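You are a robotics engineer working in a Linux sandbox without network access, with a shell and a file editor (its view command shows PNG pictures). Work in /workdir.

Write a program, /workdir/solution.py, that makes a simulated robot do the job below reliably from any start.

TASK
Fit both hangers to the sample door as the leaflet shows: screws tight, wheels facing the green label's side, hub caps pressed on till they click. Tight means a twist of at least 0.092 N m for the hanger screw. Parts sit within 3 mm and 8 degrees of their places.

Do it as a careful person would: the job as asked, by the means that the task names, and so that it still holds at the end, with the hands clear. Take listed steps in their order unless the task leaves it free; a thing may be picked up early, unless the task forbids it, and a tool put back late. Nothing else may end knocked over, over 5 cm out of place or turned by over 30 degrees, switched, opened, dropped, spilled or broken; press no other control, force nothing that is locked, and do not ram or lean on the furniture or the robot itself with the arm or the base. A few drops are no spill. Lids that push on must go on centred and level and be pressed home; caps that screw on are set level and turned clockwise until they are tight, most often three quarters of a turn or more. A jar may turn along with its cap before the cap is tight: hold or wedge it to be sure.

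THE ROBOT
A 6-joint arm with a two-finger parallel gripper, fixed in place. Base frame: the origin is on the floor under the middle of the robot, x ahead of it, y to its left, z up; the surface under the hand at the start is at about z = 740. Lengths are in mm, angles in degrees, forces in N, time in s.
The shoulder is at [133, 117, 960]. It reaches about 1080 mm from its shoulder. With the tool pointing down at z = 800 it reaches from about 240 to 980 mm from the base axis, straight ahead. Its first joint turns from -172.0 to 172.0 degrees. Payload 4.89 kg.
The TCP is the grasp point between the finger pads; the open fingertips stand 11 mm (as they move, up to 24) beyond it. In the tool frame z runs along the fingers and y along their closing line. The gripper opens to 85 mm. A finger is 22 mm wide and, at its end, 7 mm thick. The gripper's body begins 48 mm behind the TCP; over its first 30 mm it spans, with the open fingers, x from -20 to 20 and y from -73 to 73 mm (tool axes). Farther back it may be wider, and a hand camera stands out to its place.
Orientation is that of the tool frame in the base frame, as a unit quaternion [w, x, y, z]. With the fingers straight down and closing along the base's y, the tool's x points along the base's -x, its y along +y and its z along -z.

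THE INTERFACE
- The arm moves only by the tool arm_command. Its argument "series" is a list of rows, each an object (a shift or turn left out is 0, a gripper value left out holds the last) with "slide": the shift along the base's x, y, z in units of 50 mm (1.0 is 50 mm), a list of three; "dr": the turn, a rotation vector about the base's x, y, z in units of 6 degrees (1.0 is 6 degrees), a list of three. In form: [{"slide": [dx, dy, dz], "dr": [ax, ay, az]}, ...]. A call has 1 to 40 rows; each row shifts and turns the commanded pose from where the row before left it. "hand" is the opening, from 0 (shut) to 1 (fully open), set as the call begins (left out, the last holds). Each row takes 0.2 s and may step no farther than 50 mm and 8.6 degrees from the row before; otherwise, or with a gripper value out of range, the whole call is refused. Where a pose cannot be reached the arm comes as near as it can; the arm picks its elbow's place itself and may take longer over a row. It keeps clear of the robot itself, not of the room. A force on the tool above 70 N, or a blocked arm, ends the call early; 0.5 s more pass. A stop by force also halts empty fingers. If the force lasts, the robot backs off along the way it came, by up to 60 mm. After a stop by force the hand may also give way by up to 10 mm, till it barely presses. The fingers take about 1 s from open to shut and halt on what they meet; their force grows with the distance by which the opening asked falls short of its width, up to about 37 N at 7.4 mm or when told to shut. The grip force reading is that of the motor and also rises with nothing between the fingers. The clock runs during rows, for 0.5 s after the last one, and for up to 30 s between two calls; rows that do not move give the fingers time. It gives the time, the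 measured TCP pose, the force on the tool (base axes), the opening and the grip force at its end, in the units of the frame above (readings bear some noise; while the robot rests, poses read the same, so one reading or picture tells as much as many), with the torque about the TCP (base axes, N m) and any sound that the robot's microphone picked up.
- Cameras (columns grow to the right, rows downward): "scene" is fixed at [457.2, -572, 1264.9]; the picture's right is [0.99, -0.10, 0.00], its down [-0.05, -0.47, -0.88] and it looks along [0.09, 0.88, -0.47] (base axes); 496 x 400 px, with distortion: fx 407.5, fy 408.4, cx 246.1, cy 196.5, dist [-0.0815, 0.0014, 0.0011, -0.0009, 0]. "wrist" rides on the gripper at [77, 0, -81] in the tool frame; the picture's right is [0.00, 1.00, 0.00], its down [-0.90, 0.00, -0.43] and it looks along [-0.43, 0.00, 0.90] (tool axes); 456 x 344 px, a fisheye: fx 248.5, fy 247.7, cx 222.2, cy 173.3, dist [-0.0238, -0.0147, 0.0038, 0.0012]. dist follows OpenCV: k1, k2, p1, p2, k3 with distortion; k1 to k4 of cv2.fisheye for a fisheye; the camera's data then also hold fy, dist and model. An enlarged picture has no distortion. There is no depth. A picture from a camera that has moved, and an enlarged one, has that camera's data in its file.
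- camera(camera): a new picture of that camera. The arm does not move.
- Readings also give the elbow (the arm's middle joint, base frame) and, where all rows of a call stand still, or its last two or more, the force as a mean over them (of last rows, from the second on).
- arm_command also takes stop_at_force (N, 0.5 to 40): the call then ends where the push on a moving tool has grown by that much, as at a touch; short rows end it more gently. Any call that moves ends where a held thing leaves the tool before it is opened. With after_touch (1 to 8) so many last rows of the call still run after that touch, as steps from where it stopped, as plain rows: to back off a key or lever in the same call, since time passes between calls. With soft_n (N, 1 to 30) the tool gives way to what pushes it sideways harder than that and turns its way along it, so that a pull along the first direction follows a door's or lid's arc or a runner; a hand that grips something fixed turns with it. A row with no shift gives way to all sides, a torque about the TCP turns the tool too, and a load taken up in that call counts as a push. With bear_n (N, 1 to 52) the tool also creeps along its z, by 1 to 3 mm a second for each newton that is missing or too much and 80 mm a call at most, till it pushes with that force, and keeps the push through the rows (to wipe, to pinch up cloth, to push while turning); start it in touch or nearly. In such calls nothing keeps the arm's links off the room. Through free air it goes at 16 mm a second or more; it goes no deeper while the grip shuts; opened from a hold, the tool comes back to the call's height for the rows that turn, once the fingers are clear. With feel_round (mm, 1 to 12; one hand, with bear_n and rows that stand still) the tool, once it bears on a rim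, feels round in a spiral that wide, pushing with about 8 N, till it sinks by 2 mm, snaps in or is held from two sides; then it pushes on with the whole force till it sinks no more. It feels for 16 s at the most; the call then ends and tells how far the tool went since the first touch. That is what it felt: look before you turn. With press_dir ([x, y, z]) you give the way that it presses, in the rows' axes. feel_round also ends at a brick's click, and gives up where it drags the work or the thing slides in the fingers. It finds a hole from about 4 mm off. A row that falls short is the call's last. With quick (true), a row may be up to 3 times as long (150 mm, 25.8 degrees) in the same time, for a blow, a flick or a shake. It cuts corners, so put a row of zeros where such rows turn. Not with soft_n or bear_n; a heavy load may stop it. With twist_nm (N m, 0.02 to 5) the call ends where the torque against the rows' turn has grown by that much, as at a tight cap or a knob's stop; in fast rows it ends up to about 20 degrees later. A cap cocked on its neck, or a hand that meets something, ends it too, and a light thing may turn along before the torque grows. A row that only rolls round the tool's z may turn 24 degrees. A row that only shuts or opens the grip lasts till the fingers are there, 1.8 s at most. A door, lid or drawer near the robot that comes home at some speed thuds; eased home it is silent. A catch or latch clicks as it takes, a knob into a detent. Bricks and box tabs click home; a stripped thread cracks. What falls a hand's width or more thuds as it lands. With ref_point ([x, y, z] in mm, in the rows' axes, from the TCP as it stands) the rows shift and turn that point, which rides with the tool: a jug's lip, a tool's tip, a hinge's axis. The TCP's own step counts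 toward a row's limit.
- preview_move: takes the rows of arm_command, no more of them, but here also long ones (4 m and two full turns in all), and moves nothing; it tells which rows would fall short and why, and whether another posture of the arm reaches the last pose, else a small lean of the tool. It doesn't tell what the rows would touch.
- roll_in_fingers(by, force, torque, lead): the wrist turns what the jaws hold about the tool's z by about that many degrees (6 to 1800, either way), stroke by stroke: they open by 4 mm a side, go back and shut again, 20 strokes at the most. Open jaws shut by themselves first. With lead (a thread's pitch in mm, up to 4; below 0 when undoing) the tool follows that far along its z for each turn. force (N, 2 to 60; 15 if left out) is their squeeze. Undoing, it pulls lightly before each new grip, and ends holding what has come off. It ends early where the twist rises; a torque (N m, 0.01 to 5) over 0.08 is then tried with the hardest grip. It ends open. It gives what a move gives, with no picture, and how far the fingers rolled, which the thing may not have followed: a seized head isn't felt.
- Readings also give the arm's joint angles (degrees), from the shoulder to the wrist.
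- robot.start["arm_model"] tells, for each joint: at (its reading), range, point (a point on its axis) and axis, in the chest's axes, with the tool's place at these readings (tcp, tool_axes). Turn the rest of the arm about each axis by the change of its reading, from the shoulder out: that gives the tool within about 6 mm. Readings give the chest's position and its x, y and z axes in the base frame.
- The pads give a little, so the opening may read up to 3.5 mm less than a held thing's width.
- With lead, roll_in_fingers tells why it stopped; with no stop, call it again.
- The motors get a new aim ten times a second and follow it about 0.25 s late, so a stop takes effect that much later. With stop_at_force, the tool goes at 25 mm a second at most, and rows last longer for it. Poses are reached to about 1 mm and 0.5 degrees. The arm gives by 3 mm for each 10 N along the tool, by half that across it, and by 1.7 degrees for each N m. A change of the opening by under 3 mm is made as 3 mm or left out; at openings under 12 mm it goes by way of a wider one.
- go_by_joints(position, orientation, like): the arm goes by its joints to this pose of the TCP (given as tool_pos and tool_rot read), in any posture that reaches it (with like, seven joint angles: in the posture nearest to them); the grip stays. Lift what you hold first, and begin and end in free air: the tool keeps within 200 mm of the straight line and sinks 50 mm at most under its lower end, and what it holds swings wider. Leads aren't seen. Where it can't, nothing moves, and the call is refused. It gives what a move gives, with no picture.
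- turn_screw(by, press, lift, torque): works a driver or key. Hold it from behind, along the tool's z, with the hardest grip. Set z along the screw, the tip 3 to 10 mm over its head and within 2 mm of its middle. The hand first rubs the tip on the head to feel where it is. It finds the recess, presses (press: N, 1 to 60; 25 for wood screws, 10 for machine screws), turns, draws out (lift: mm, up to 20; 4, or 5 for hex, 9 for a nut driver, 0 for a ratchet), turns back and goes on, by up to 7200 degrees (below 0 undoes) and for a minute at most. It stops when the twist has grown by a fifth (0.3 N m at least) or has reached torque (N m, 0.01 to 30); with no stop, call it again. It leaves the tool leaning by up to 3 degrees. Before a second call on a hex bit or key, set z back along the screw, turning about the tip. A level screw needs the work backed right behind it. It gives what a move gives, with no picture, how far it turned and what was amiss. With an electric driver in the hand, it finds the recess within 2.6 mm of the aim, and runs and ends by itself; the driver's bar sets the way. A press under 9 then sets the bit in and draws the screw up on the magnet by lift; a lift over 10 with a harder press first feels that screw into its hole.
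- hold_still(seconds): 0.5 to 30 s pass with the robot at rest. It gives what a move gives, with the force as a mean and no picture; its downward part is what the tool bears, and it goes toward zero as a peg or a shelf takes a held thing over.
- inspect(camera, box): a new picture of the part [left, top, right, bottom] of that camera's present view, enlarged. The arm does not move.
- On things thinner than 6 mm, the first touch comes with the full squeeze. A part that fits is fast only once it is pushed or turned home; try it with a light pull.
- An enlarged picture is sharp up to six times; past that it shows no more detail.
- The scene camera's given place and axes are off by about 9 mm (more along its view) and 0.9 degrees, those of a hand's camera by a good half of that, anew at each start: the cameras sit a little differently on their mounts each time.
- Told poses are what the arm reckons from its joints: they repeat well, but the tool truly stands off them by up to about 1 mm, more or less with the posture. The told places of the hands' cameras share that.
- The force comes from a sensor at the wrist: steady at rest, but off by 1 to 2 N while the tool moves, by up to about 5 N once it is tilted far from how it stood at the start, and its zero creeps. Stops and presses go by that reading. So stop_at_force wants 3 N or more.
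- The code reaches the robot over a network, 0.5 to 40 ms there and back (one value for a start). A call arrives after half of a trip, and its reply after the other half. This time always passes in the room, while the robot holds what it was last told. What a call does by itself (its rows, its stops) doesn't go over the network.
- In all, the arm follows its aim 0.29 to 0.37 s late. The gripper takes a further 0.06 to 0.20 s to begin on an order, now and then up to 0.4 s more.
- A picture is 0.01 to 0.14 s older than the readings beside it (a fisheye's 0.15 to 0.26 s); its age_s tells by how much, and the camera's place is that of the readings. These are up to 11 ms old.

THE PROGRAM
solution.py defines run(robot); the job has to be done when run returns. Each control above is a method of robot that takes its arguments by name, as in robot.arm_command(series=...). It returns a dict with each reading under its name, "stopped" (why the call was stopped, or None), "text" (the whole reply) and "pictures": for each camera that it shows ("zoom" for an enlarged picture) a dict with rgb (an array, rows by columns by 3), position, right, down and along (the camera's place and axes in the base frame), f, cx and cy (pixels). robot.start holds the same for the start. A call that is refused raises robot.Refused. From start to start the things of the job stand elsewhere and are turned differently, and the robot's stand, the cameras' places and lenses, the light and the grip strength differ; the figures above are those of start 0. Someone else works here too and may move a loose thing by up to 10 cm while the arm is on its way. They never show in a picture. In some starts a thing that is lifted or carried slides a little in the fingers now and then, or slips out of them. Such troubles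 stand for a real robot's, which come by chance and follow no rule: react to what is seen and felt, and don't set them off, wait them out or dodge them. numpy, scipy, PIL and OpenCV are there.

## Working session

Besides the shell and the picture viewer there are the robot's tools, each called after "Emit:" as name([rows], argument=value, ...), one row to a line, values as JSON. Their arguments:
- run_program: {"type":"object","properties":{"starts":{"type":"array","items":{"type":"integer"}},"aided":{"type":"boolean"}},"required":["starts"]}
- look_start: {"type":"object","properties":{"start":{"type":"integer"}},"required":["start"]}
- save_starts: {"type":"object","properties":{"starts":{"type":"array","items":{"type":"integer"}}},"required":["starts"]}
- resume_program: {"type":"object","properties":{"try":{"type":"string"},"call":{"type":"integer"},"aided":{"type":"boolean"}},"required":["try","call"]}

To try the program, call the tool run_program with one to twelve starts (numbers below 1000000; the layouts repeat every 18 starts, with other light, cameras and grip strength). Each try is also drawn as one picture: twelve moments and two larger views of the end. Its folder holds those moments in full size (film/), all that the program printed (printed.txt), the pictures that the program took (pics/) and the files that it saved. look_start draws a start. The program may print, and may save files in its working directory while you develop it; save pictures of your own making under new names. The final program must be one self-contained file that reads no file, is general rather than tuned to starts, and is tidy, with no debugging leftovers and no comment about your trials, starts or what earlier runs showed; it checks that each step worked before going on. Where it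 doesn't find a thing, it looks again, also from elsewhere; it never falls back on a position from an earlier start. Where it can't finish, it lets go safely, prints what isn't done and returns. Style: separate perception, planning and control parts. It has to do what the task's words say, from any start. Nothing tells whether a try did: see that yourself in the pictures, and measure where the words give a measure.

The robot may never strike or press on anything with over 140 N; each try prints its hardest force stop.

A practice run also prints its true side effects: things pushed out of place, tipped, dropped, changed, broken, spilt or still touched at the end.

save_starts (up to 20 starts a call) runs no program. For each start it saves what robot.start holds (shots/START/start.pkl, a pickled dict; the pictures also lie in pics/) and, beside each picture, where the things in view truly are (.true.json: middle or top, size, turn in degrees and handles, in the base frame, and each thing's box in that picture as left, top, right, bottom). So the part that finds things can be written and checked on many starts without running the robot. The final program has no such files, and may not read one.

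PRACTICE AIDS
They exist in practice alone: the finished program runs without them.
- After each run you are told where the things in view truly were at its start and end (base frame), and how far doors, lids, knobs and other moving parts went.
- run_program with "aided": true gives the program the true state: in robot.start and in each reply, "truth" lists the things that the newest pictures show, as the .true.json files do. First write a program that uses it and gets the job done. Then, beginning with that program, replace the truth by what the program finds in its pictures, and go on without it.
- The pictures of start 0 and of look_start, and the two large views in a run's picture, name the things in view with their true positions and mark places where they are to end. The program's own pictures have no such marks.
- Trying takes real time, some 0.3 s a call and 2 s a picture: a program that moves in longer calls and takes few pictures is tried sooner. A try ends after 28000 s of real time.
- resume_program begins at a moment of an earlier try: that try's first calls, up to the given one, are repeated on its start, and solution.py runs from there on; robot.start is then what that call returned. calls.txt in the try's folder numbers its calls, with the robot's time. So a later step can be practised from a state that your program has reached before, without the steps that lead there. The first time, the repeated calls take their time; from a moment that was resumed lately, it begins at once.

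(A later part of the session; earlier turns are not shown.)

View /tmp/a.png

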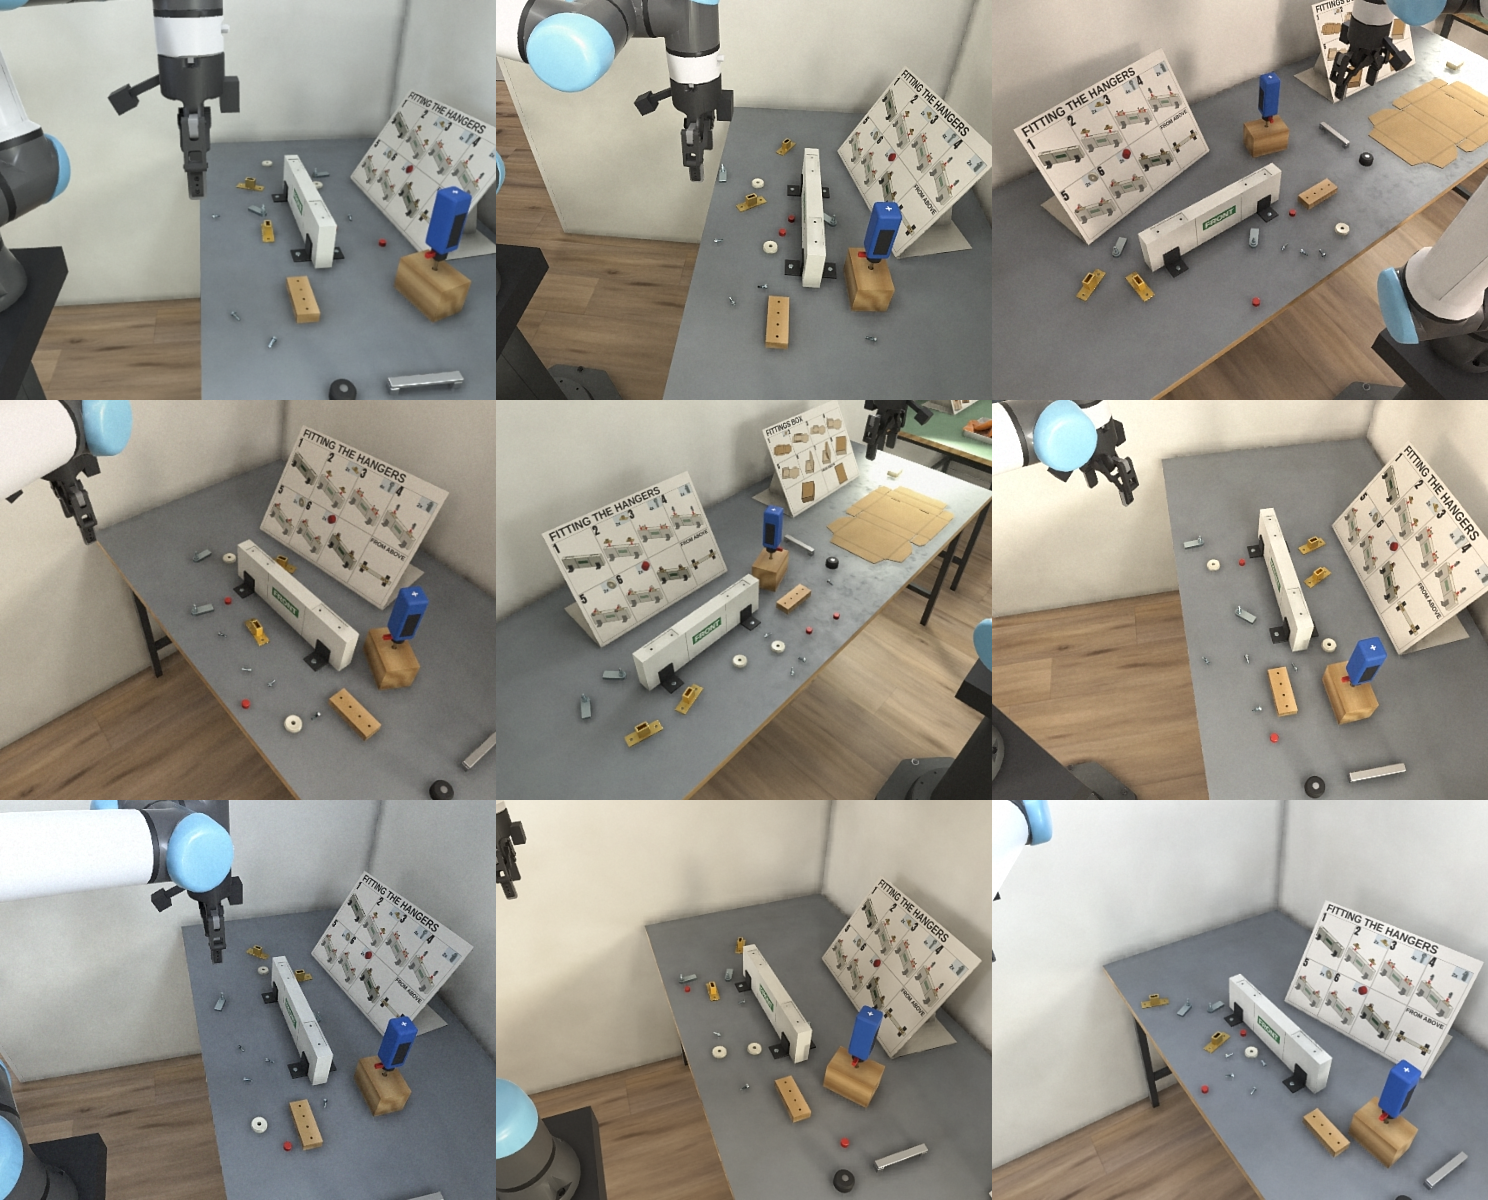

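View /tmp/b.png

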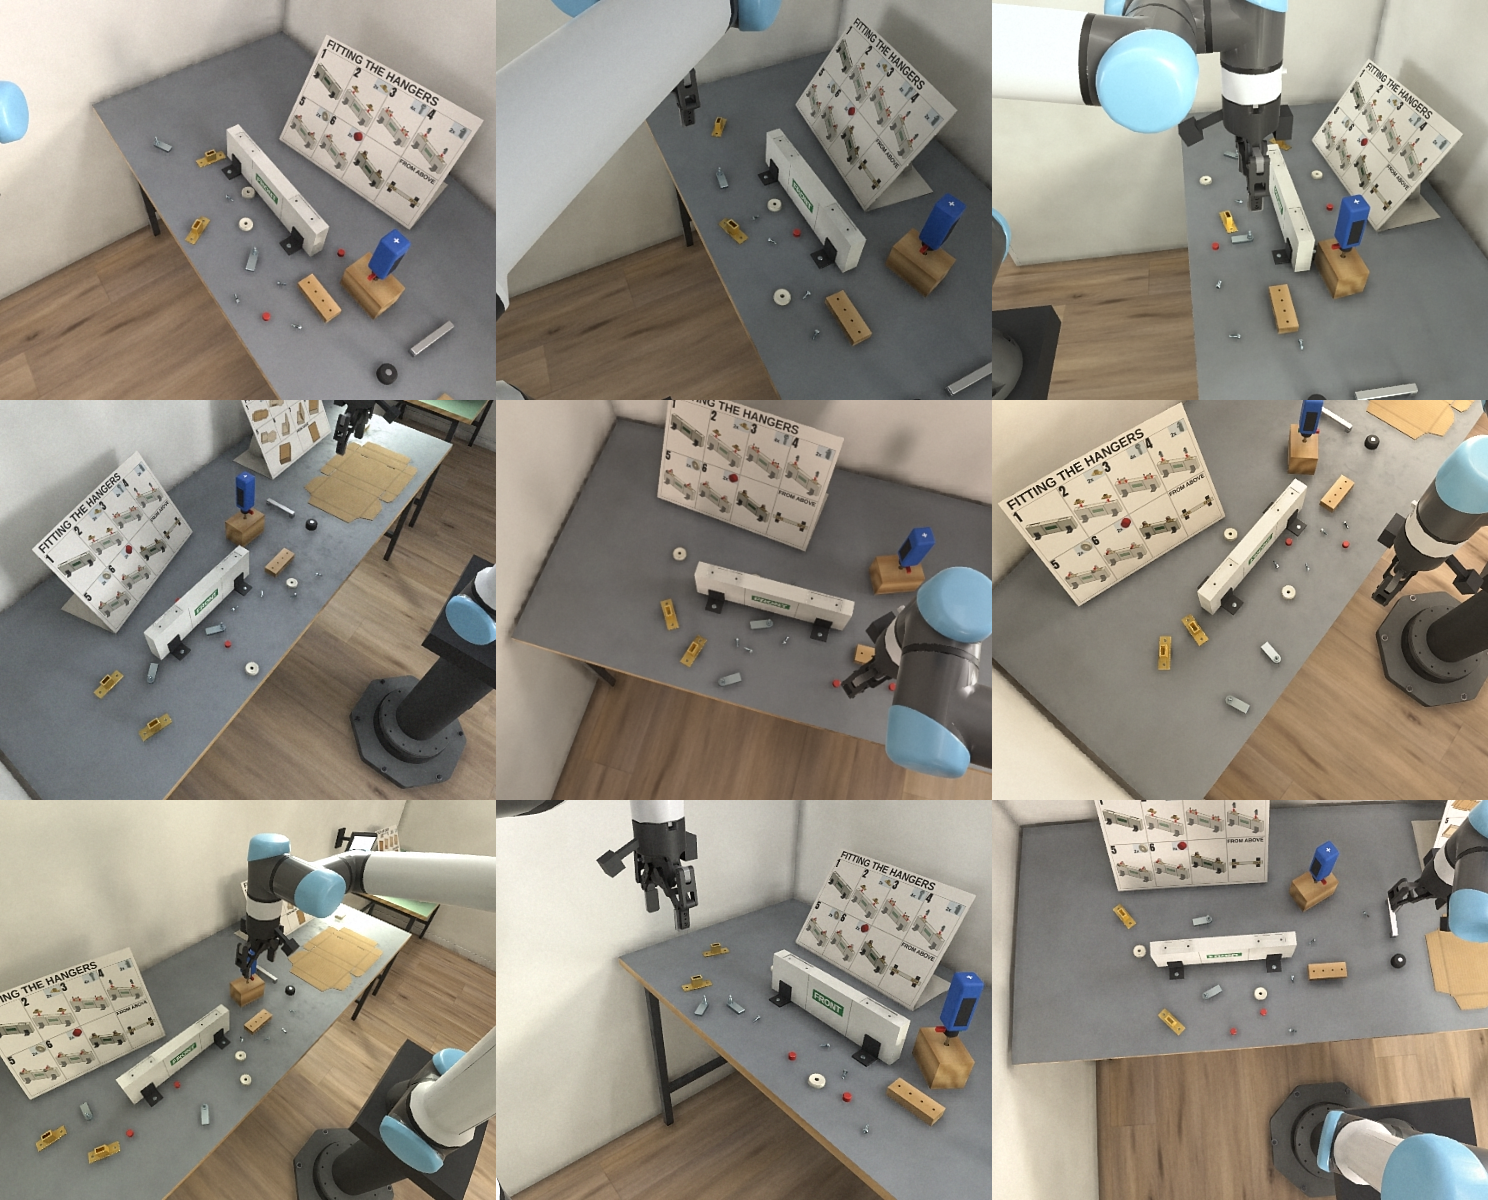

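```bash
cd /workdir; cat > solution.py <<'E'
import numpy as np
from scipy.spatial.transform import Rotation as Ro
def Rq(q): return Ro.from_quat([q[1],q[2],q[3],q[0]]).as_matrix()
def run(robot):
    r=robot.start
    def move(p,R):
        nonlocal r
        p0=np.array(r['tool_pos']);R0=Rq(r['tool_rot'])
        d=np.array(p)-p0; w=np.degrees(Ro.from_matrix(R@R0.T).as_rotvec())
        n=int(max(1,np.ceil(np.linalg.norm(d)/45),np.ceil(np.linalg.norm(w)/8)))
        r=robot.arm_command(series=[{'slide':list(d/n/50),'dr':list(w/n/6)}]*n)
        print(r['text']); print(r.keys(), list(r['pictures'].keys()))
    D=np.diag([-1,1,-1.])
    move([680,330,1020],Ro.from_euler('y',-15,degrees=True).as_matrix()@D)
    x=robot.camera(camera='wrist'); print(x['text'])
    x=robot.inspect(camera='wrist',box=[100,20,350,220]); print(x['text']); print({k:v for k,v in x['pictures']['zoom'].items() if k!='rgb'}, x['pictures']['zoom']['rgb'].shape)
    for b in ([20,90,120,170],[80,60,180,140],[130,50,230,130],[50,160,150,250],[110,120,220,210]):
        x=robot.inspect(camera='scene',box=b); print(x['text'])
E
```

```text
(no output)
```

Emit:
run_program(starts=[2], aided=true)

```text
start 2: the program ran to its end; ended at 4 s after 8 calls; force stops 0; side effects: none; picture: runs/003_start2/film.png
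truly, at the start (base frame, mm): hanger bracket middle [555.0, 429.0, 753.0], turned 4.0 degrees; axle post middle [670.0, 418.0, 755.0], turned 43.0 degrees; nylon wheel middle [405.0, -31.0, 745.0], turned 131.0 degrees; hanger bracket middle [620.0, 513.0, 753.0], turned -60.0 degrees; axle post middle [509.0, 154.0, 755.0], turned 47.0 degrees; hanger screw middle [384.0, 55.0, 743.0], turned 45.0 degrees; hanger screw middle [409.0, 87.0, 743.0], turned 139.0 degrees; hub cap middle [513.0, 31.0, 745.0], turned -68.0 degrees; hanger screw middle [449.0, 111.0, 744.0], turned -75.0 degrees; hub cap middle [376.0, 253.0, 745.0], turned -39.0 degrees; electric cross screwdriver middle [749.0, -76.0, 899.0], turned -105.0 degrees; screw block middle [520.0, -60.0, 750.0], turned -90.0 degrees; way bar (green end pushed in: it drives in; red: o middle [744.0, -74.0, 848.0], slid to 5.0 (shut -5.0, open 5.0); rubber door stop middle [535.0, -260.0, 750.0], turned -90.0 degrees; tool block middle [750.0, -76.0, 775.0], turned -105.0 degrees; pull handle middle [660.0, -260.0, 750.0], turned -2.0 degrees
truly, at the end (base frame, mm): hanger bracket middle [555.0, 429.0, 753.0], turned 4.0 degrees; axle post middle [670.0, 418.0, 755.0], turned 43.0 degrees; nylon wheel middle [405.0, -31.0, 745.0], turned 131.0 degrees; hanger bracket middle [620.0, 513.0, 753.0], turned -60.0 degrees; axle post middle [509.0, 154.0, 755.0], turned 47.0 degrees; nylon wheel middle [626.0, 236.0, 745.0], turned -80.0 degrees; hanger screw middle [384.0, 55.0, 743.0], turned 45.0 degrees; hub cap middle [513.0, 31.0, 745.0], turned -68.0 degrees; hanger screw middle [449.0, 111.0, 744.0], turned -75.0 degrees; hanger screw middle [669.0, 181.0, 743.0], turned -119.0 degrees; hub cap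 middle [376.0, 253.0, 745.0], turned -39.0 degrees; hanger leaflet middle [864.0, 293.0, 873.0], turned -76.0 degrees; electric cross screwdriver middle [749.0, -76.0, 899.0], turned -105.0 degrees; way bar (green end pushed in: it drives in; red: o middle [744.0, -74.0, 848.0], slid to 5.0 (shut -5.0, open 5.0)
truly, parts that move: way bar (green end pushed in: it drives in; red: o slides from -5 (shut) to 5 (open) mm: 5 at the start, 5 to 5 on the way, 5 at the end
time: 3.7
tool_pos: [680.4, 329.5, 1019.9]
tool_rot: [0.13, 0.0, 0.992, -0.003]
contact_force: [0.0, -0.2, -0.5]
torque: [0.01, -0.02, -0.04]
opening: 85.1
gripper_force: 0.0
joint angles: [18.7, 22.9, 0.0, 85.3, 122.2, 95.0, 18.2]
elbow: [214.0, 60.0, 1352.1]
joints allow a turn about the tool's z of: [150.0, -190.0]
chest position: [-0.1, -0.2, 960.0]
chest axes: [[1.0, 0.0, 0.0], [0.0, 1.0, 0.0], [0.0, 0.0, 1.0]]
dict_keys(['stopped', 'text', 'time', 'tool_pos', 'tool_rot', 'contact_force', 'torque', 'opening', 'gripper_force', 'joint angles', 'elbow', "joints allow a turn about the tool's z of", 'chest position', 'chest axes', 'truth', 'pictures']) []
taken
1.37 times; it has an f, cx and cy of its own
{'position': array([ 586. ,  329.7, 1077.7]), 'right': array([ 0.0021,  1.    , -0.0054]), 'down': array([0.761 , 0.0018, 0.6489]), 'along': array([ 0.6489, -0.0055, -0.761 ]), 'f': 340.8, 'cx': 221.2, 'cy': 332.7, 'age_s': 0.208} (456, 456, 3)
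4.72 times; it has an f, cx and cy of its own
4.78 times; it has an f, cx and cy of its own
4.81 times; it has an f, cx and cy of its own
4.32 times; it has an f, cx and cy of its own
4.35 times; it has an f, cx and cy of its own
```

```bash
cd /workdir; ls -R runs/003_start2; cat runs/003_start2/calls.txt; python3 -c "
import cv2,numpy as np,glob
fs=sorted(glob.glob('runs/003_start2/pics/*zoom*.png'))
ims=[cv2.resize(cv2.imread(f),(500,500)) for f in fs]
cv2.imwrite('/tmp/a.png',np.vstack([np.hstack(ims[i*3:i*3+3]) for i in range(2)]))
"
```

```text
runs/003_start2:
calls.txt
film
film.png
pics
printed.txt
solution.py

runs/003_start2/film:
00_0s.png
01_0s.png
02_0s.png
03_0s.png
04_0s.png
05_0s.png
06_4s.png
07_4s.png
08_4s.png
09_4s.png
10_4s.png
11_4s.png

runs/003_start2/pics:
000_scene.json
000_scene.png
000_wrist.json
000_wrist.png
002_wrist.json
002_wrist.png
003_zoom.json
003_zoom.png
004_zoom.json
004_zoom.png
005_zoom.json
005_zoom.png
006_zoom.json
006_zoom.png
007_zoom.json
007_zoom.png
008_zoom.json
008_zoom.png
1 3.7 s arm_command
2 3.7 s camera
3 3.7 s inspect
4 3.7 s inspect
5 3.7 s inspect
6 3.8 s inspect
7 3.8 s inspect
8 3.8 s inspect
```

View /tmp/a.png

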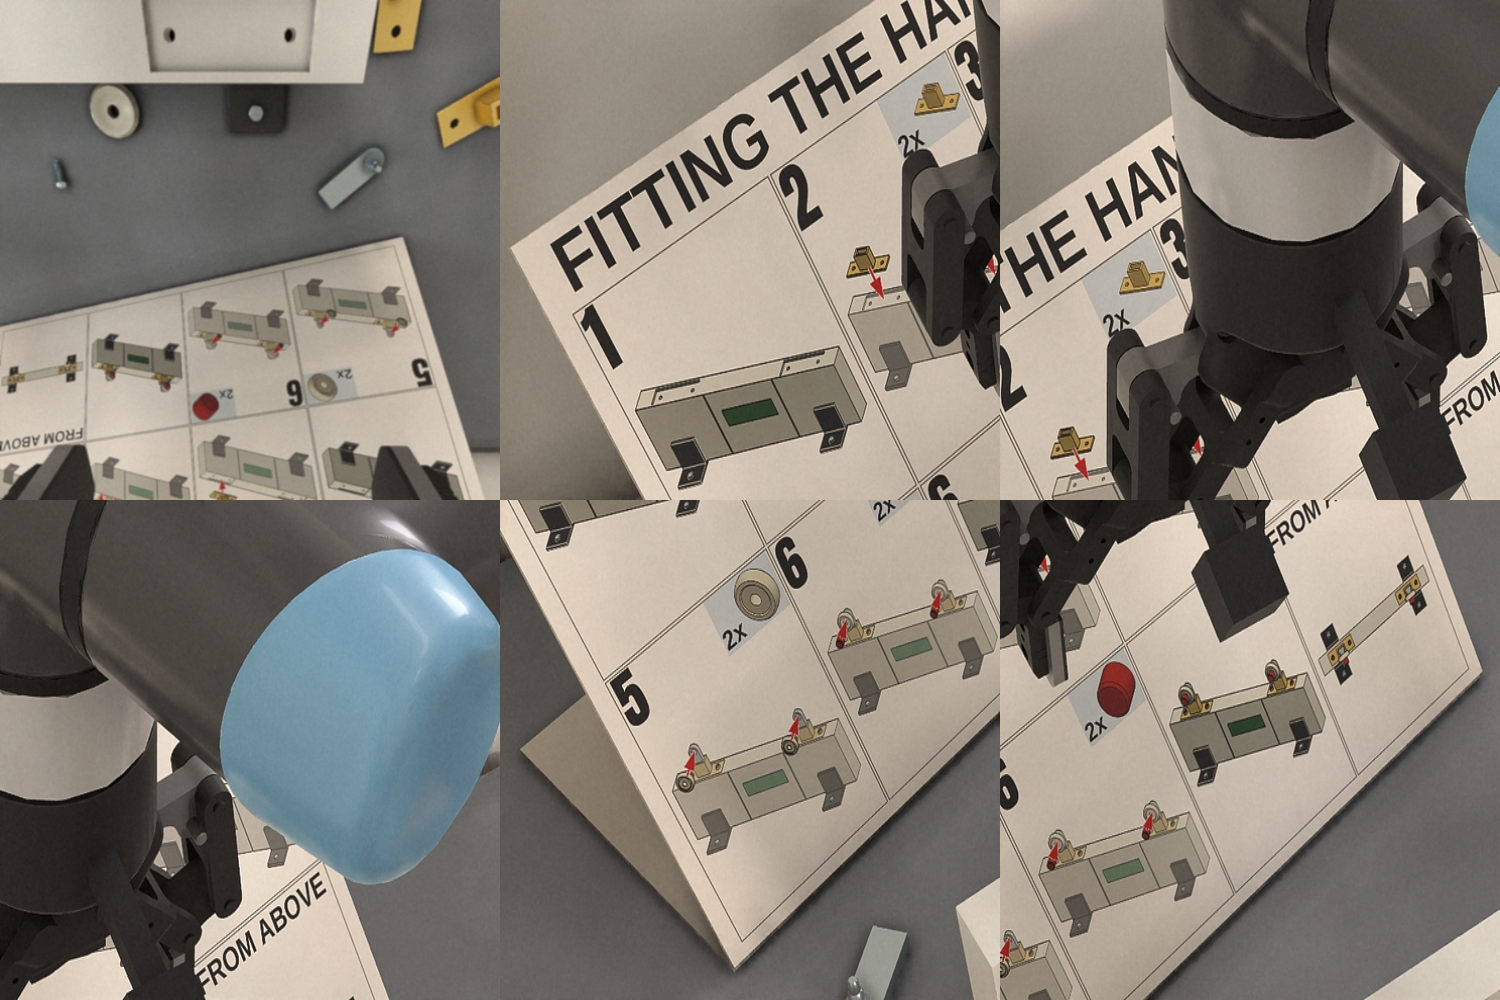

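```bash
cd /workdir; mkdir -p dev; cat > dev/base.py <<'E'
import numpy as np, cv2, pickle
from scipy.spatial.transform import Rotation as Ro
def Rq(q): return Ro.from_quat([q[1],q[2],q[3],q[0]]).as_matrix()
def unit(v): v=np.asarray(v,float); return v/np.linalg.norm(v)
def rot(ax,deg): return Ro.from_rotvec(unit(ax)*np.radians(deg)).as_matrix()
D=np.diag([-1,1,-1.])
X,Y,Z=np.eye(3)
def project(c,P):
    P=np.atleast_2d(P)-c['position']
    x,y,z=P@c['right'],P@c['down'],P@c['along']
    m=c.get('model')
    if m=='fisheye':
        r=np.hypot(x,y); th=np.arctan2(r,z); k=c['dist']
        td=th*(1+k[0]*th**2+k[1]*th**4+k[2]*th**6+k[3]*th**8)
        s=td/np.maximum(r,1e-9); u,v=x*s,y*s
    else:
        u,v=x/z,y/z
        if m=='radial':
            k=c['dist']; r2=u*u+v*v; f=1+k[0]*r2+k[1]*r2**2+k[4]*r2**3
            u,v=u*f+2*k[2]*u*v+k[3]*(r2+2*u*u), v*f+k[2]*(r2+2*v*v)+2*k[3]*u*v
    return np.c_[c['f']*u+c['cx'],c.get('fy',c['f'])*v+c['cy']]
class A:
    def __init__(s,robot): s.robot=robot; s.r=robot.start; s.log=[]
    @property
    def p(s): return np.array(s.r['tool_pos'])
    @property
    def R(s): return Rq(s.r['tool_rot'])
    def show(s,tag=''):
        r=s.r; print(tag,'|',r['time'],r['tool_pos'],r['tool_rot'],'F',r['contact_force'],'T',r['torque'],'op',r['opening'],r['gripper_force'],'J',r['joint angles'],r['stopped'],flush=True)
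        extra=[l for l in r['text'].split('\n') if l.split(':')[0] not in ('time','tool_pos','tool_rot','contact_force','torque','opening','gripper_force','joint angles','elbow','chest position','chest axes',"joints allow a turn about the tool's z of")]
        if extra: print('    ',extra)
    def move(s,p=None,R=None,step=45,astep=8,tag='move',**kw):
        p=s.p if p is None else np.array(p,float); R=s.R if R is None else R
        d=p-s.p; w=np.degrees(Ro.from_matrix(R@s.R.T).as_rotvec())
        n=int(max(1,np.ceil(np.linalg.norm(d)/step),np.ceil(np.linalg.norm(w)/astep)))
        rows=[{'slide':list(d/n/50),'dr':list(w/n/6)}]*n
        for i in range(0,n,40):
            s.r=s.robot.arm_command(series=rows[i:i+40],**kw)
            if s.r['stopped']: break
        s.show(tag); return s.r
    def hand(s,mm,n=6):
        s.r=s.robot.arm_command(series=[{}]*n,hand=mm/85); s.show('hand'); return s.r
    def cam(s,name='wrist'):
        x=s.robot.camera(camera=name); s.truth=x.get('truth'); return x['pictures'][name]
    def zoom(s,c,P,half,name='wrist'):
        u,v=project(c,P)[0]; H,W=c['rgb'].shape[:2]
        u=np.clip(u,half,W-half); v=np.clip(v,half,H-half)
        x=s.robot.inspect(camera=name,box=[int(u-half),int(v-half),int(u+half),int(v+half)])
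        return x['pictures']['zoom']
    def aim(s,P,dist,R):
        "camera axis through P"
        along=R@np.array([-0.4277,0,0.904]); c=np.array(P)-along*dist
        return s.move(c-R@np.array([77.5,0,-80.6]),R)
E
cat > dev/mont.py <<'E'
import cv2,numpy as np,sys,glob,os
def mont(fs,out='/tmp/a.png',cols=3,size=480,label=True):
    ims=[]
    for f in fs:
        i=cv2.imread(f) if isinstance(f,str) else f
        s=size/max(i.shape[:2]); i=cv2.resize(i,None,fx=s,fy=s,interpolation=cv2.INTER_AREA if s<1 else cv2.INTER_CUBIC)
        c=np.zeros((size,size,3),np.uint8); c[:i.shape[0],:i.shape[1]]=i[:size,:size]
        if isinstance(f,str) and label: cv2.putText(c,os.path.basename(f)[:-4],(3,14),0,0.5,(0,255,255),1)
        ims.append(c)
    while len(ims)%cols: ims.append(np.zeros_like(ims[0]))
    cv2.imwrite(out,np.vstack([np.hstack(ims[i:i+cols]) for i in range(0,len(ims),cols)]))
if __name__=='__main__':
    mont(sys.argv[3:],cols=int(sys.argv[1]),size=int(sys.argv[2]))
E
cat > dev/e1.py <<'E'
def run(robot):
    a=A(robot)
    a.move([640,240,1010],rot(Z,14)@rot(Y,-40)@D)
    c=a.cam()
    for u,v in ((130,110),(220,110),(310,110),(130,200),(220,200),(310,200)):
        robot.inspect(camera='wrist',box=[u-50,v-50,u+50,v+50])
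    for P,yaw in (([555,429,753],0),([555,429,753],60),([509,154,750],0),([509,154,750],-60),([405,-31,745],0),([513,31,745],0),([449,111,744],0)):
        a.move([a.p[0],a.p[1],920])
        R=rot(Z,yaw)@D
        a.move([P[0],P[1],920],R)
        a.aim(P,200,R); c=a.cam(); a.zoom(c,P,55 if P[2]>749 else 30)
    a.move([600,-40,1000],D); c=a.cam(); a.zoom(c,[749,-76,860],80); a.zoom(c,[749,-76,830],40)
E
cat dev/base.py dev/e1.py > solution.py
```

```text
(no output)
```

Emit:
run_program(starts=[2], aided=true)

```text
start 2: the program ran to its end; ended at 32 s after 47 calls; force stops 0; side effects: none; picture: runs/004_start2/film.png
truly, at the start (base frame, mm): hanger bracket middle [555.0, 429.0, 753.0], turned 4.0 degrees; axle post middle [670.0, 418.0, 755.0], turned 43.0 degrees; nylon wheel middle [405.0, -31.0, 745.0], turned 131.0 degrees; hanger bracket middle [620.0, 513.0, 753.0], turned -60.0 degrees; axle post middle [509.0, 154.0, 755.0], turned 47.0 degrees; hanger screw middle [384.0, 55.0, 743.0], turned 45.0 degrees; hanger screw middle [409.0, 87.0, 743.0], turned 139.0 degrees; hub cap middle [513.0, 31.0, 745.0], turned -68.0 degrees; hanger screw middle [449.0, 111.0, 744.0], turned -75.0 degrees; hub cap middle [376.0, 253.0, 745.0], turned -39.0 degrees; electric cross screwdriver middle [749.0, -76.0, 899.0], turned -105.0 degrees; screw block middle [520.0, -60.0, 750.0], turned -90.0 degrees; way bar (green end pushed in: it drives in; red: o middle [744.0, -74.0, 848.0], slid to 5.0 (shut -5.0, open 5.0); rubber door stop middle [535.0, -260.0, 750.0], turned -90.0 degrees; tool block middle [750.0, -76.0, 775.0], turned -105.0 degrees; pull handle middle [660.0, -260.0, 750.0], turned -2.0 degrees
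truly, at the end (base frame, mm): hanger bracket middle [555.0, 429.0, 753.0], turned 4.0 degrees; axle post middle [670.0, 418.0, 755.0], turned 43.0 degrees; nylon wheel middle [405.0, -31.0, 745.0], turned 131.0 degrees; hanger bracket middle [620.0, 513.0, 753.0], turned -60.0 degrees; axle post middle [509.0, 154.0, 755.0], turned 47.0 degrees; nylon wheel middle [626.0, 236.0, 745.0], turned -80.0 degrees; hanger screw middle [384.0, 55.0, 743.0], turned 45.0 degrees; hanger screw middle [409.0, 87.0, 743.0], turned 139.0 degrees; hub cap middle [513.0, 31.0, 745.0], turned -68.0 degrees; hanger screw middle [449.0, 111.0, 744.0], turned -75.0 degrees; hanger screw middle [669.0, 181.0, 743.0], turned -119.0 degrees; hub cap middle [376.0, 253.0, 745.0], turned -39.0 degrees; electric cross screwdriver middle [749.0, -76.0, 899.0], turned -105.0 degrees; way bar (green end pushed in: it drives in; red: o middle [744.0, -74.0, 848.0], slid to 5.0 (shut -5.0, open 5.0); electric cross screwdriver shaft middle [750.0, -76.0, 795.0], turned to -0.0 degrees (shut 0.0, open 360.0); screw block middle [520.0, -60.0, 750.0], turned -90.0 degrees
truly, parts that move: way bar (green end pushed in: it drives in; red: o slides from -5 (shut) to 5 (open) mm: 5 at the start, 5 to 5 on the way, 5 at the end; electric cross screwdriver shaft turns from 0 (shut) to 360 (open) degrees: -0 at the start, -0 to -0 on the way, -0 at the end
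 118.1, 89.9, -31.0] None
move | 14.2 [507.9, 153.6, 919.6] [-0.002, 0.0, 1.0, 0.002] F [-0.3, 0.1, 0.2] T [-0.03, -0.01, 0.03] op 85.1 0.0 J [2.4, 4.3, 0.0, 120.1, 124.1, 89.8, 2.4] None
move | 15.3 [500.9, 154.1, 850.5] [0.0, -0.001, 1.0, -0.003] F [0.1, -0.2, 0.1] T [0.02, 0.02, 0.03] op 85.1 0.1 J [2.7, 10.7, 0.0, 126.0, 136.6, 90.2, 2.6] None
move | 16.3 [501.5, 154.4, 920.2] [0.001, -0.001, 1.0, -0.002] F [-0.6, -0.3, 0.2] T [0.02, -0.06, 0.0] op 85.1 0.1 J [2.7, 3.3, 0.0, 121.2, 124.7, 90.2, 2.7] None
move | 18.5 [508.5, 153.6, 920.2] [0.0, 0.498, 0.867, 0.001] F [-0.4, -0.3, -0.3] T [0.03, -0.04, 0.01] op 85.1 0.1 J [2.5, 4.2, 0.0, 120.3, 124.5, 90.0, 62.3] None
move | 19.5 [505.0, 160.6, 850.4] [0.0, 0.502, 0.865, 0.0] F [0.0, 0.2, 0.9] T [-0.04, 0.0, 0.03] op 85.1 0.2 J [3.4, 11.4, 0.0, 125.1, 136.5, 90.0, 63.7] None
move | 20.6 [505.2, 160.9, 919.5] [0.001, 0.502, 0.865, 0.001] F [-0.6, -0.1, -0.2] T [0.0, -0.06, 0.01] op 85.1 0.0 J [3.4, 4.1, 0.0, 120.5, 124.7, 90.0, 63.6] None
move | 22.8 [404.8, -31.1, 920.5] [-0.001, -0.001, 1.0, -0.002] F [-0.4, -0.1, 0.3] T [0.02, -0.03, 0.01] op 85.1 0.1 J [-27.8, -15.5, 0.0, 137.4, 121.9, 90.2, -27.9] None
move | 23.8 [397.1, -30.8, 844.5] [0.001, 0.0, 1.0, -0.001] F [-0.2, -0.1, 0.1] T [-0.02, -0.03, 0.01] op 85.1 0.1 J [-28.5, -6.3, 0.0, 145.3, 139.2, 90.0, -28.6] None
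move | 24.8 [397.4, -30.8, 920.7] [0.003, 0.0, 1.0, -0.001] F [-0.5, -0.2, -0.6] T [0.02, -0.06, -0.01] op 85.1 0.1 J [-28.5, -17.1, 0.0, 138.5, 121.7, 90.0, -28.5] None
move | 26.1 [513.1, 31.2, 919.7] [-0.003, 0.0, 1.0, -0.002] F [-0.4, -0.2, 0.1] T [0.02, -0.04, 0.02] op 85.1 0.0 J [-13.1, 1.7, 0.0, 122.9, 124.3, 90.3, -13.1] None
move | 27.1 [504.9, 30.7, 845.1] [0.001, 0.0, 1.0, 0.001] F [-0.1, -0.7, -0.2] T [0.08, 0.01, 0.02] op 85.1 0.0 J [-13.6, 8.8, 0.0, 129.6, 138.4, 89.9, -13.6] None
move | 28.1 [504.9, 30.9, 920.5] [0.003, 0.0, 1.0, 0.001] F [-0.8, 0.1, 0.2] T [-0.04, -0.11, 0.02] op 85.1 0.1 J [-13.6, 0.2, 0.0, 124.5, 125.0, 89.8, -13.6] None
move | 29.3 [448.2, 110.5, 919.4] [0.0, 0.0, 1.0, 0.002] F [-0.2, -0.3, 0.3] T [0.04, -0.02, 0.02] op 85.1 0.0 J [-3.6, -5.8, 0.0, 130.1, 124.3, 89.8, -3.5] None
move | 30.3 [441.6, 110.9, 844.7] [-0.004, 0.0, 1.0, -0.001] F [-0.4, -0.1, 0.7] T [0.01, -0.05, 0.01] op 85.1 0.0 J [-3.4, 2.7, 0.0, 136.6, 138.9, 90.1, -3.4] None
move | 32.3 [599.9, -39.8, 1000.1] [0.002, 0.0, 1.0, 0.0] F [-0.4, -0.2, -0.1] T [0.0, -0.04, 0.01] op 85.1 0.0 J [-18.6, 7.7, 0.0, 103.1, 111.0, 90.0, -18.6] None
```

```bash
cd /workdir; fs=(runs/004_start2/pics/*zoom.png); python3 dev/mont.py 3 480 ${fs[@]:0:6}; python3 -c "
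import cv2; cv2.imwrite('/tmp/b.png',cv2.imread('/tmp/a.png')[::-1,::-1])"; python3 dev/mont.py 3 456 ${fs[@]:6}
```

```text
(no output)
```

View /tmp/b.png

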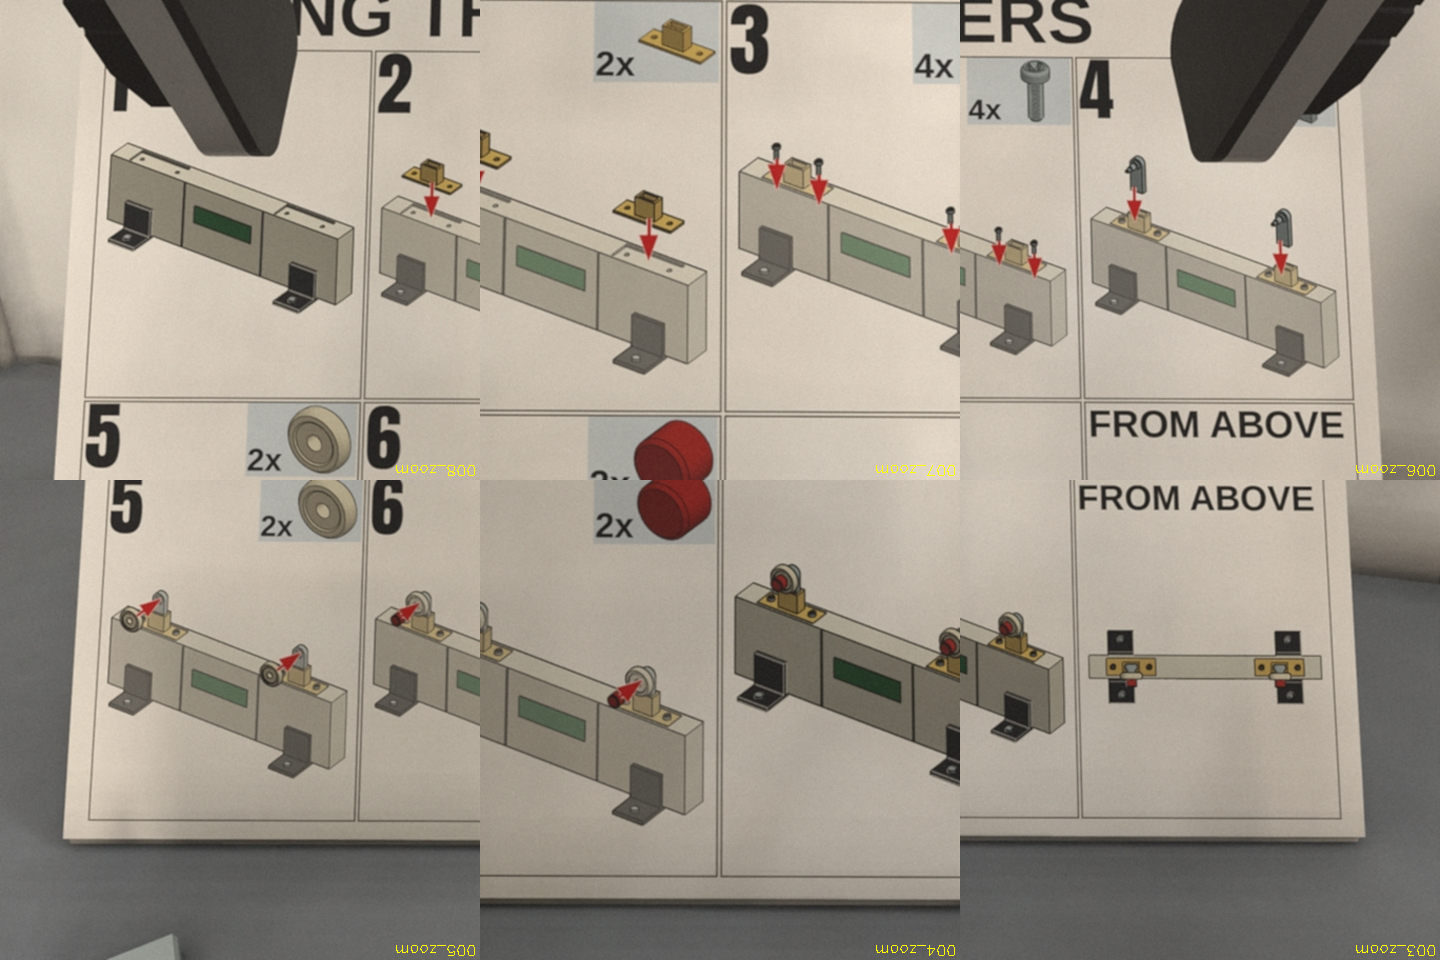

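View /tmp/a.png

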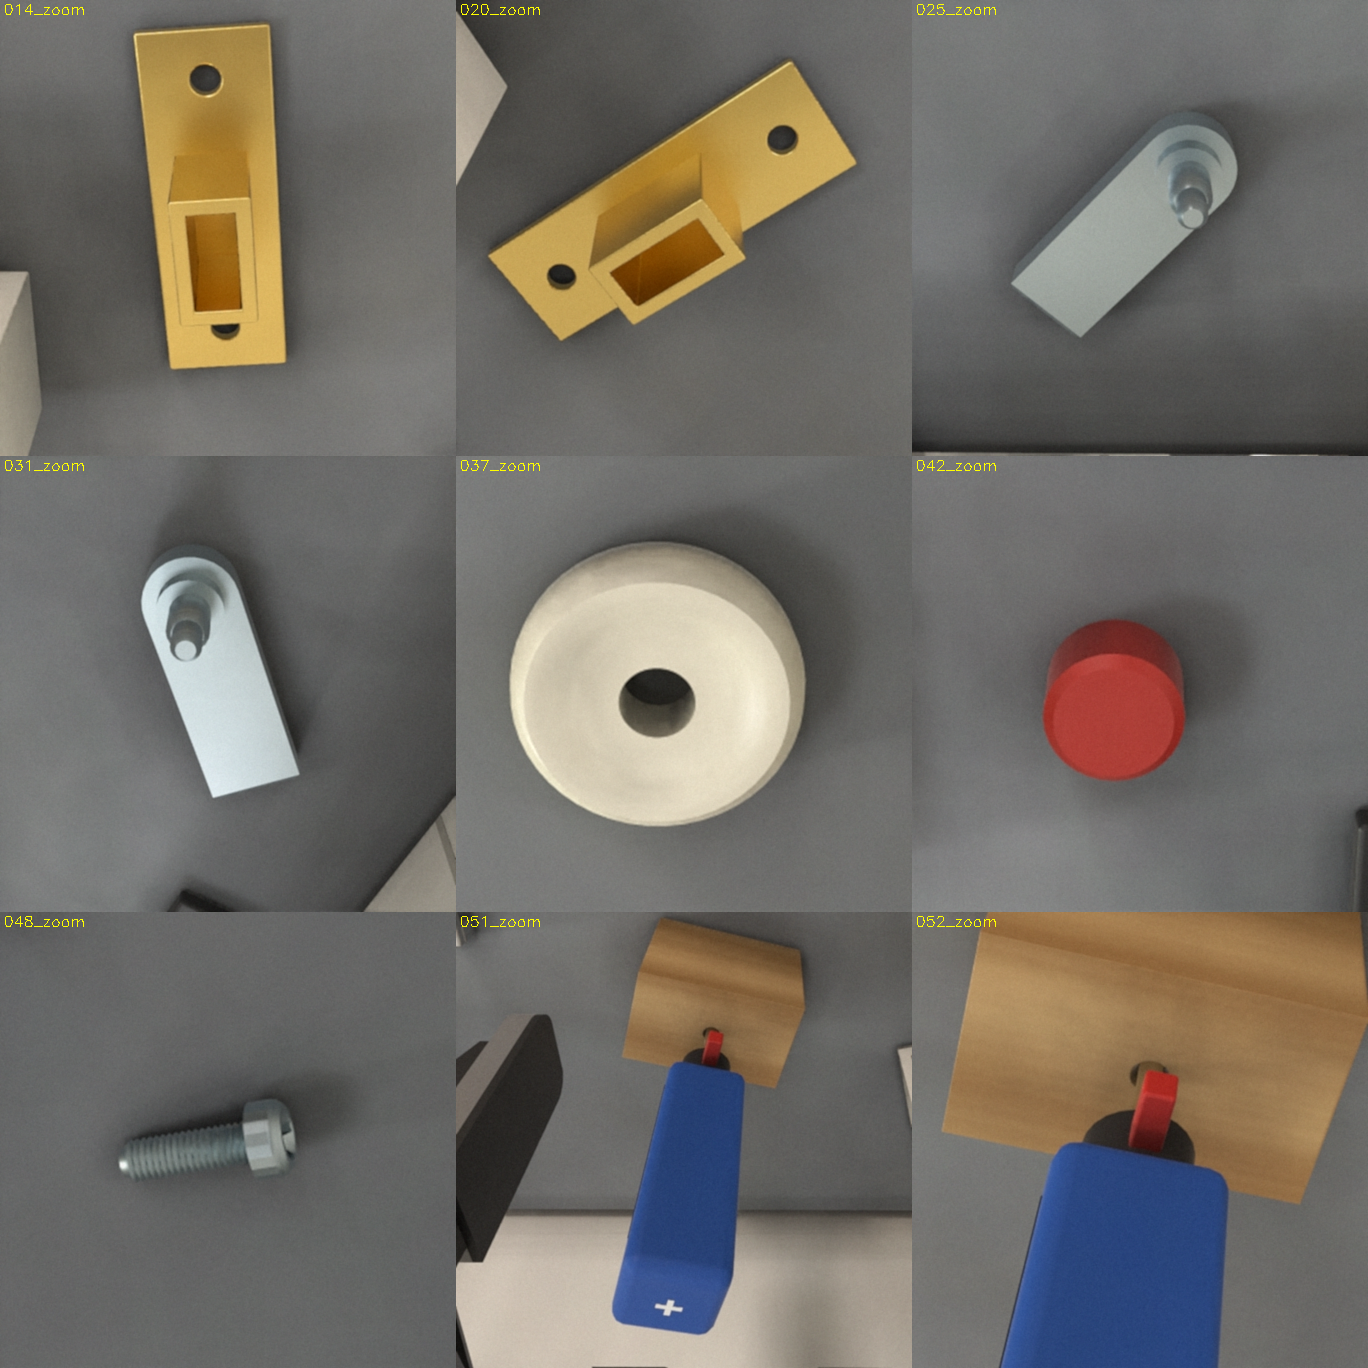

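```bash
cd /workdir; grep -ho '"now": [-0-9.]*, "shut_open": \[-5' shots/*/pics/*.true.json | sort | uniq -c; cat > dev/e2.py <<'E'
def run(robot):
    a=A(robot)
    a.move([560,230,1100],D); c=a.cam()
    a.zoom(c,[590,230,830],110)
    # door ends from several sides
    for P in ([588,340,830],[588,125,830]):
        for yaw,tilt in ((0,0),(80,0),(-80,0),(150,10),(0,-25)):
            R=rot(Z,yaw)@rot(Y,tilt)@D
            a.move([a.p[0],a.p[1],980]); a.move([a.p[0],a.p[1],980],rot(Z,yaw/2)@D)
            a.aim(P,210,R); c=a.cam(); a.zoom(c,P,75)
    P=[520,-60,760]
    a.move([480,-40,950],D)
    for yaw in (0,60):
        a.aim(P,200,rot(Z,yaw)@D); c=a.cam(); a.zoom(c,P,70)
    a.move([450,100,950],D)
    for op in (85,40,20,8,0):
        a.hand(op); c=a.cam(); a.zoom(c,a.p+a.R@[0,0,15],100 if op>30 else 50)
    c=a.cam('scene'); a.zoom(c,a.p+[0,0,60],70,'scene')
    a.move(None,rot(Z,90)@D)
    c=a.cam('scene'); a.zoom(c,a.p+[0,0,60],70,'scene')
    a.zoom(c,[749,-76,880],45,'scene')
E
cat dev/base.py dev/e2.py | sed 's/s.show(tag); return/return/' > solution.py
```

```text
     18 "now": 5.0, "shut_open": [-5
```

Emit:
run_program(starts=[2])

```text
start 2: the program ran to its end; ended at 82 s after 82 calls; force stops 0; side effects: none; picture: runs/005_start2/film.png
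truly, at the start (base frame, mm): hanger bracket middle [555.0, 429.0, 753.0], turned 4.0 degrees; axle post middle [670.0, 418.0, 755.0], turned 43.0 degrees; nylon wheel middle [405.0, -31.0, 745.0], turned 131.0 degrees; hanger bracket middle [620.0, 513.0, 753.0], turned -60.0 degrees; axle post middle [509.0, 154.0, 755.0], turned 47.0 degrees; hanger screw middle [384.0, 55.0, 743.0], turned 45.0 degrees; hanger screw middle [409.0, 87.0, 743.0], turned 139.0 degrees; hub cap middle [513.0, 31.0, 745.0], turned -68.0 degrees; hanger screw middle [449.0, 111.0, 744.0], turned -75.0 degrees; hub cap middle [376.0, 253.0, 745.0], turned -39.0 degrees; electric cross screwdriver middle [749.0, -76.0, 899.0], turned -105.0 degrees; screw block middle [520.0, -60.0, 750.0], turned -90.0 degrees; way bar (green end pushed in: it drives in; red: o middle [744.0, -74.0, 848.0], slid to 5.0 (shut -5.0, open 5.0); rubber door stop middle [535.0, -260.0, 750.0], turned -90.0 degrees; tool block middle [750.0, -76.0, 775.0], turned -105.0 degrees; pull handle middle [660.0, -260.0, 750.0], turned -2.0 degrees
truly, at the end (base frame, mm): hanger bracket middle [555.0, 429.0, 753.0], turned 4.0 degrees; axle post middle [670.0, 418.0, 755.0], turned 43.0 degrees; nylon wheel middle [405.0, -31.0, 745.0], turned 131.0 degrees; hanger bracket middle [620.0, 513.0, 753.0], turned -60.0 degrees; axle post middle [509.0, 154.0, 755.0], turned 47.0 degrees; hanger screw middle [384.0, 55.0, 743.0], turned 45.0 degrees; hanger screw middle [409.0, 87.0, 743.0], turned 139.0 degrees; hub cap middle [513.0, 31.0, 745.0], turned -68.0 degrees; hanger screw middle [449.0, 111.0, 744.0], turned -75.0 degrees; hub cap middle [376.0, 253.0, 745.0], turned -39.0 degrees; screw block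 middle [520.0, -60.0, 750.0], turned -90.0 degrees; electric cross screwdriver middle [749.0, -76.0, 899.0], turned -105.0 degrees; way bar (green end pushed in: it drives in; red: o middle [744.0, -74.0, 848.0], slid to 5.0 (shut -5.0, open 5.0); electric cross screwdriver shaft middle [750.0, -76.0, 795.0], turned to -0.0 degrees (shut 0.0, open 360.0); tool block middle [750.0, -76.0, 775.0], turned -105.0 degrees; rubber door stop middle [535.0, -260.0, 750.0], turned -90.0 degrees
truly, parts that move: way bar (green end pushed in: it drives in; red: o slides from -5 (shut) to 5 (open) mm: 5 at the start, 5 to 5 on the way, 5 at the end; electric cross screwdriver shaft turns from 0 (shut) to 360 (open) degrees: -0 at the start, -0 to -0 on the way, -0 at the end
hand | 69.6 [450.1, 99.3, 950.6] [0.0, -0.001, 1.0, -0.001] F [-0.5, -0.6, 0.0] T [0.06, -0.05, 0.04] op 85.1 0.1 J [-5.1, -8.7, 0.0, 127.3, 118.6, 90.1, -5.2] None
     ['mean force: [-0.31, -0.69, -0.13]']
hand | 72.0 [450.1, 99.3, 950.6] [0.0, -0.001, 1.0, -0.001] F [-0.4, -0.5, -0.2] T [0.06, -0.04, 0.04] op 40.3 0.1 J [-5.1, -8.7, 0.0, 127.3, 118.6, 90.1, -5.2] None
     ['mean force: [-0.33, -0.69, -0.17]']
hand | 74.3 [450.1, 99.3, 950.6] [0.0, -0.001, 1.0, -0.001] F [-0.6, -0.7, -0.4] T [0.08, -0.08, 0.05] op 20.5 0.2 J [-5.1, -8.7, 0.0, 127.3, 118.6, 90.1, -5.2] None
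     ['mean force: [-0.35, -0.68, -0.17]']
hand | 76.5 [450.1, 99.3, 950.6] [0.0, -0.001, 1.0, -0.001] F [-0.3, -0.7, -0.4] T [0.07, -0.04, 0.04] op 8.9 0.1 J [-5.1, -8.7, 0.0, 127.3, 118.6, 90.1, -5.2] None
     ['mean force: [-0.34, -0.68, -0.14]']
hand | 78.6 [450.1, 99.3, 950.6] [0.0, -0.001, 1.0, -0.001] F [-0.5, -0.7, -0.2] T [0.08, -0.06, 0.04] op 0.0 26.6 J [-5.1, -8.7, 0.0, 127.3, 118.6, 90.1, -5.2] None
     ['mean force: [-0.35, -0.73, -0.17]']
```

```bash
cd /workdir; ls runs; fs=(runs/005_start2/pics/*zoom.png); python3 dev/mont.py 4 380 ${fs[@]:0:12}; cp /tmp/a.png /tmp/b.png; python3 dev/mont.py 3 456 ${fs[@]:12}
```

```text
002_start1
003_start2
004_start2
005_start2
```

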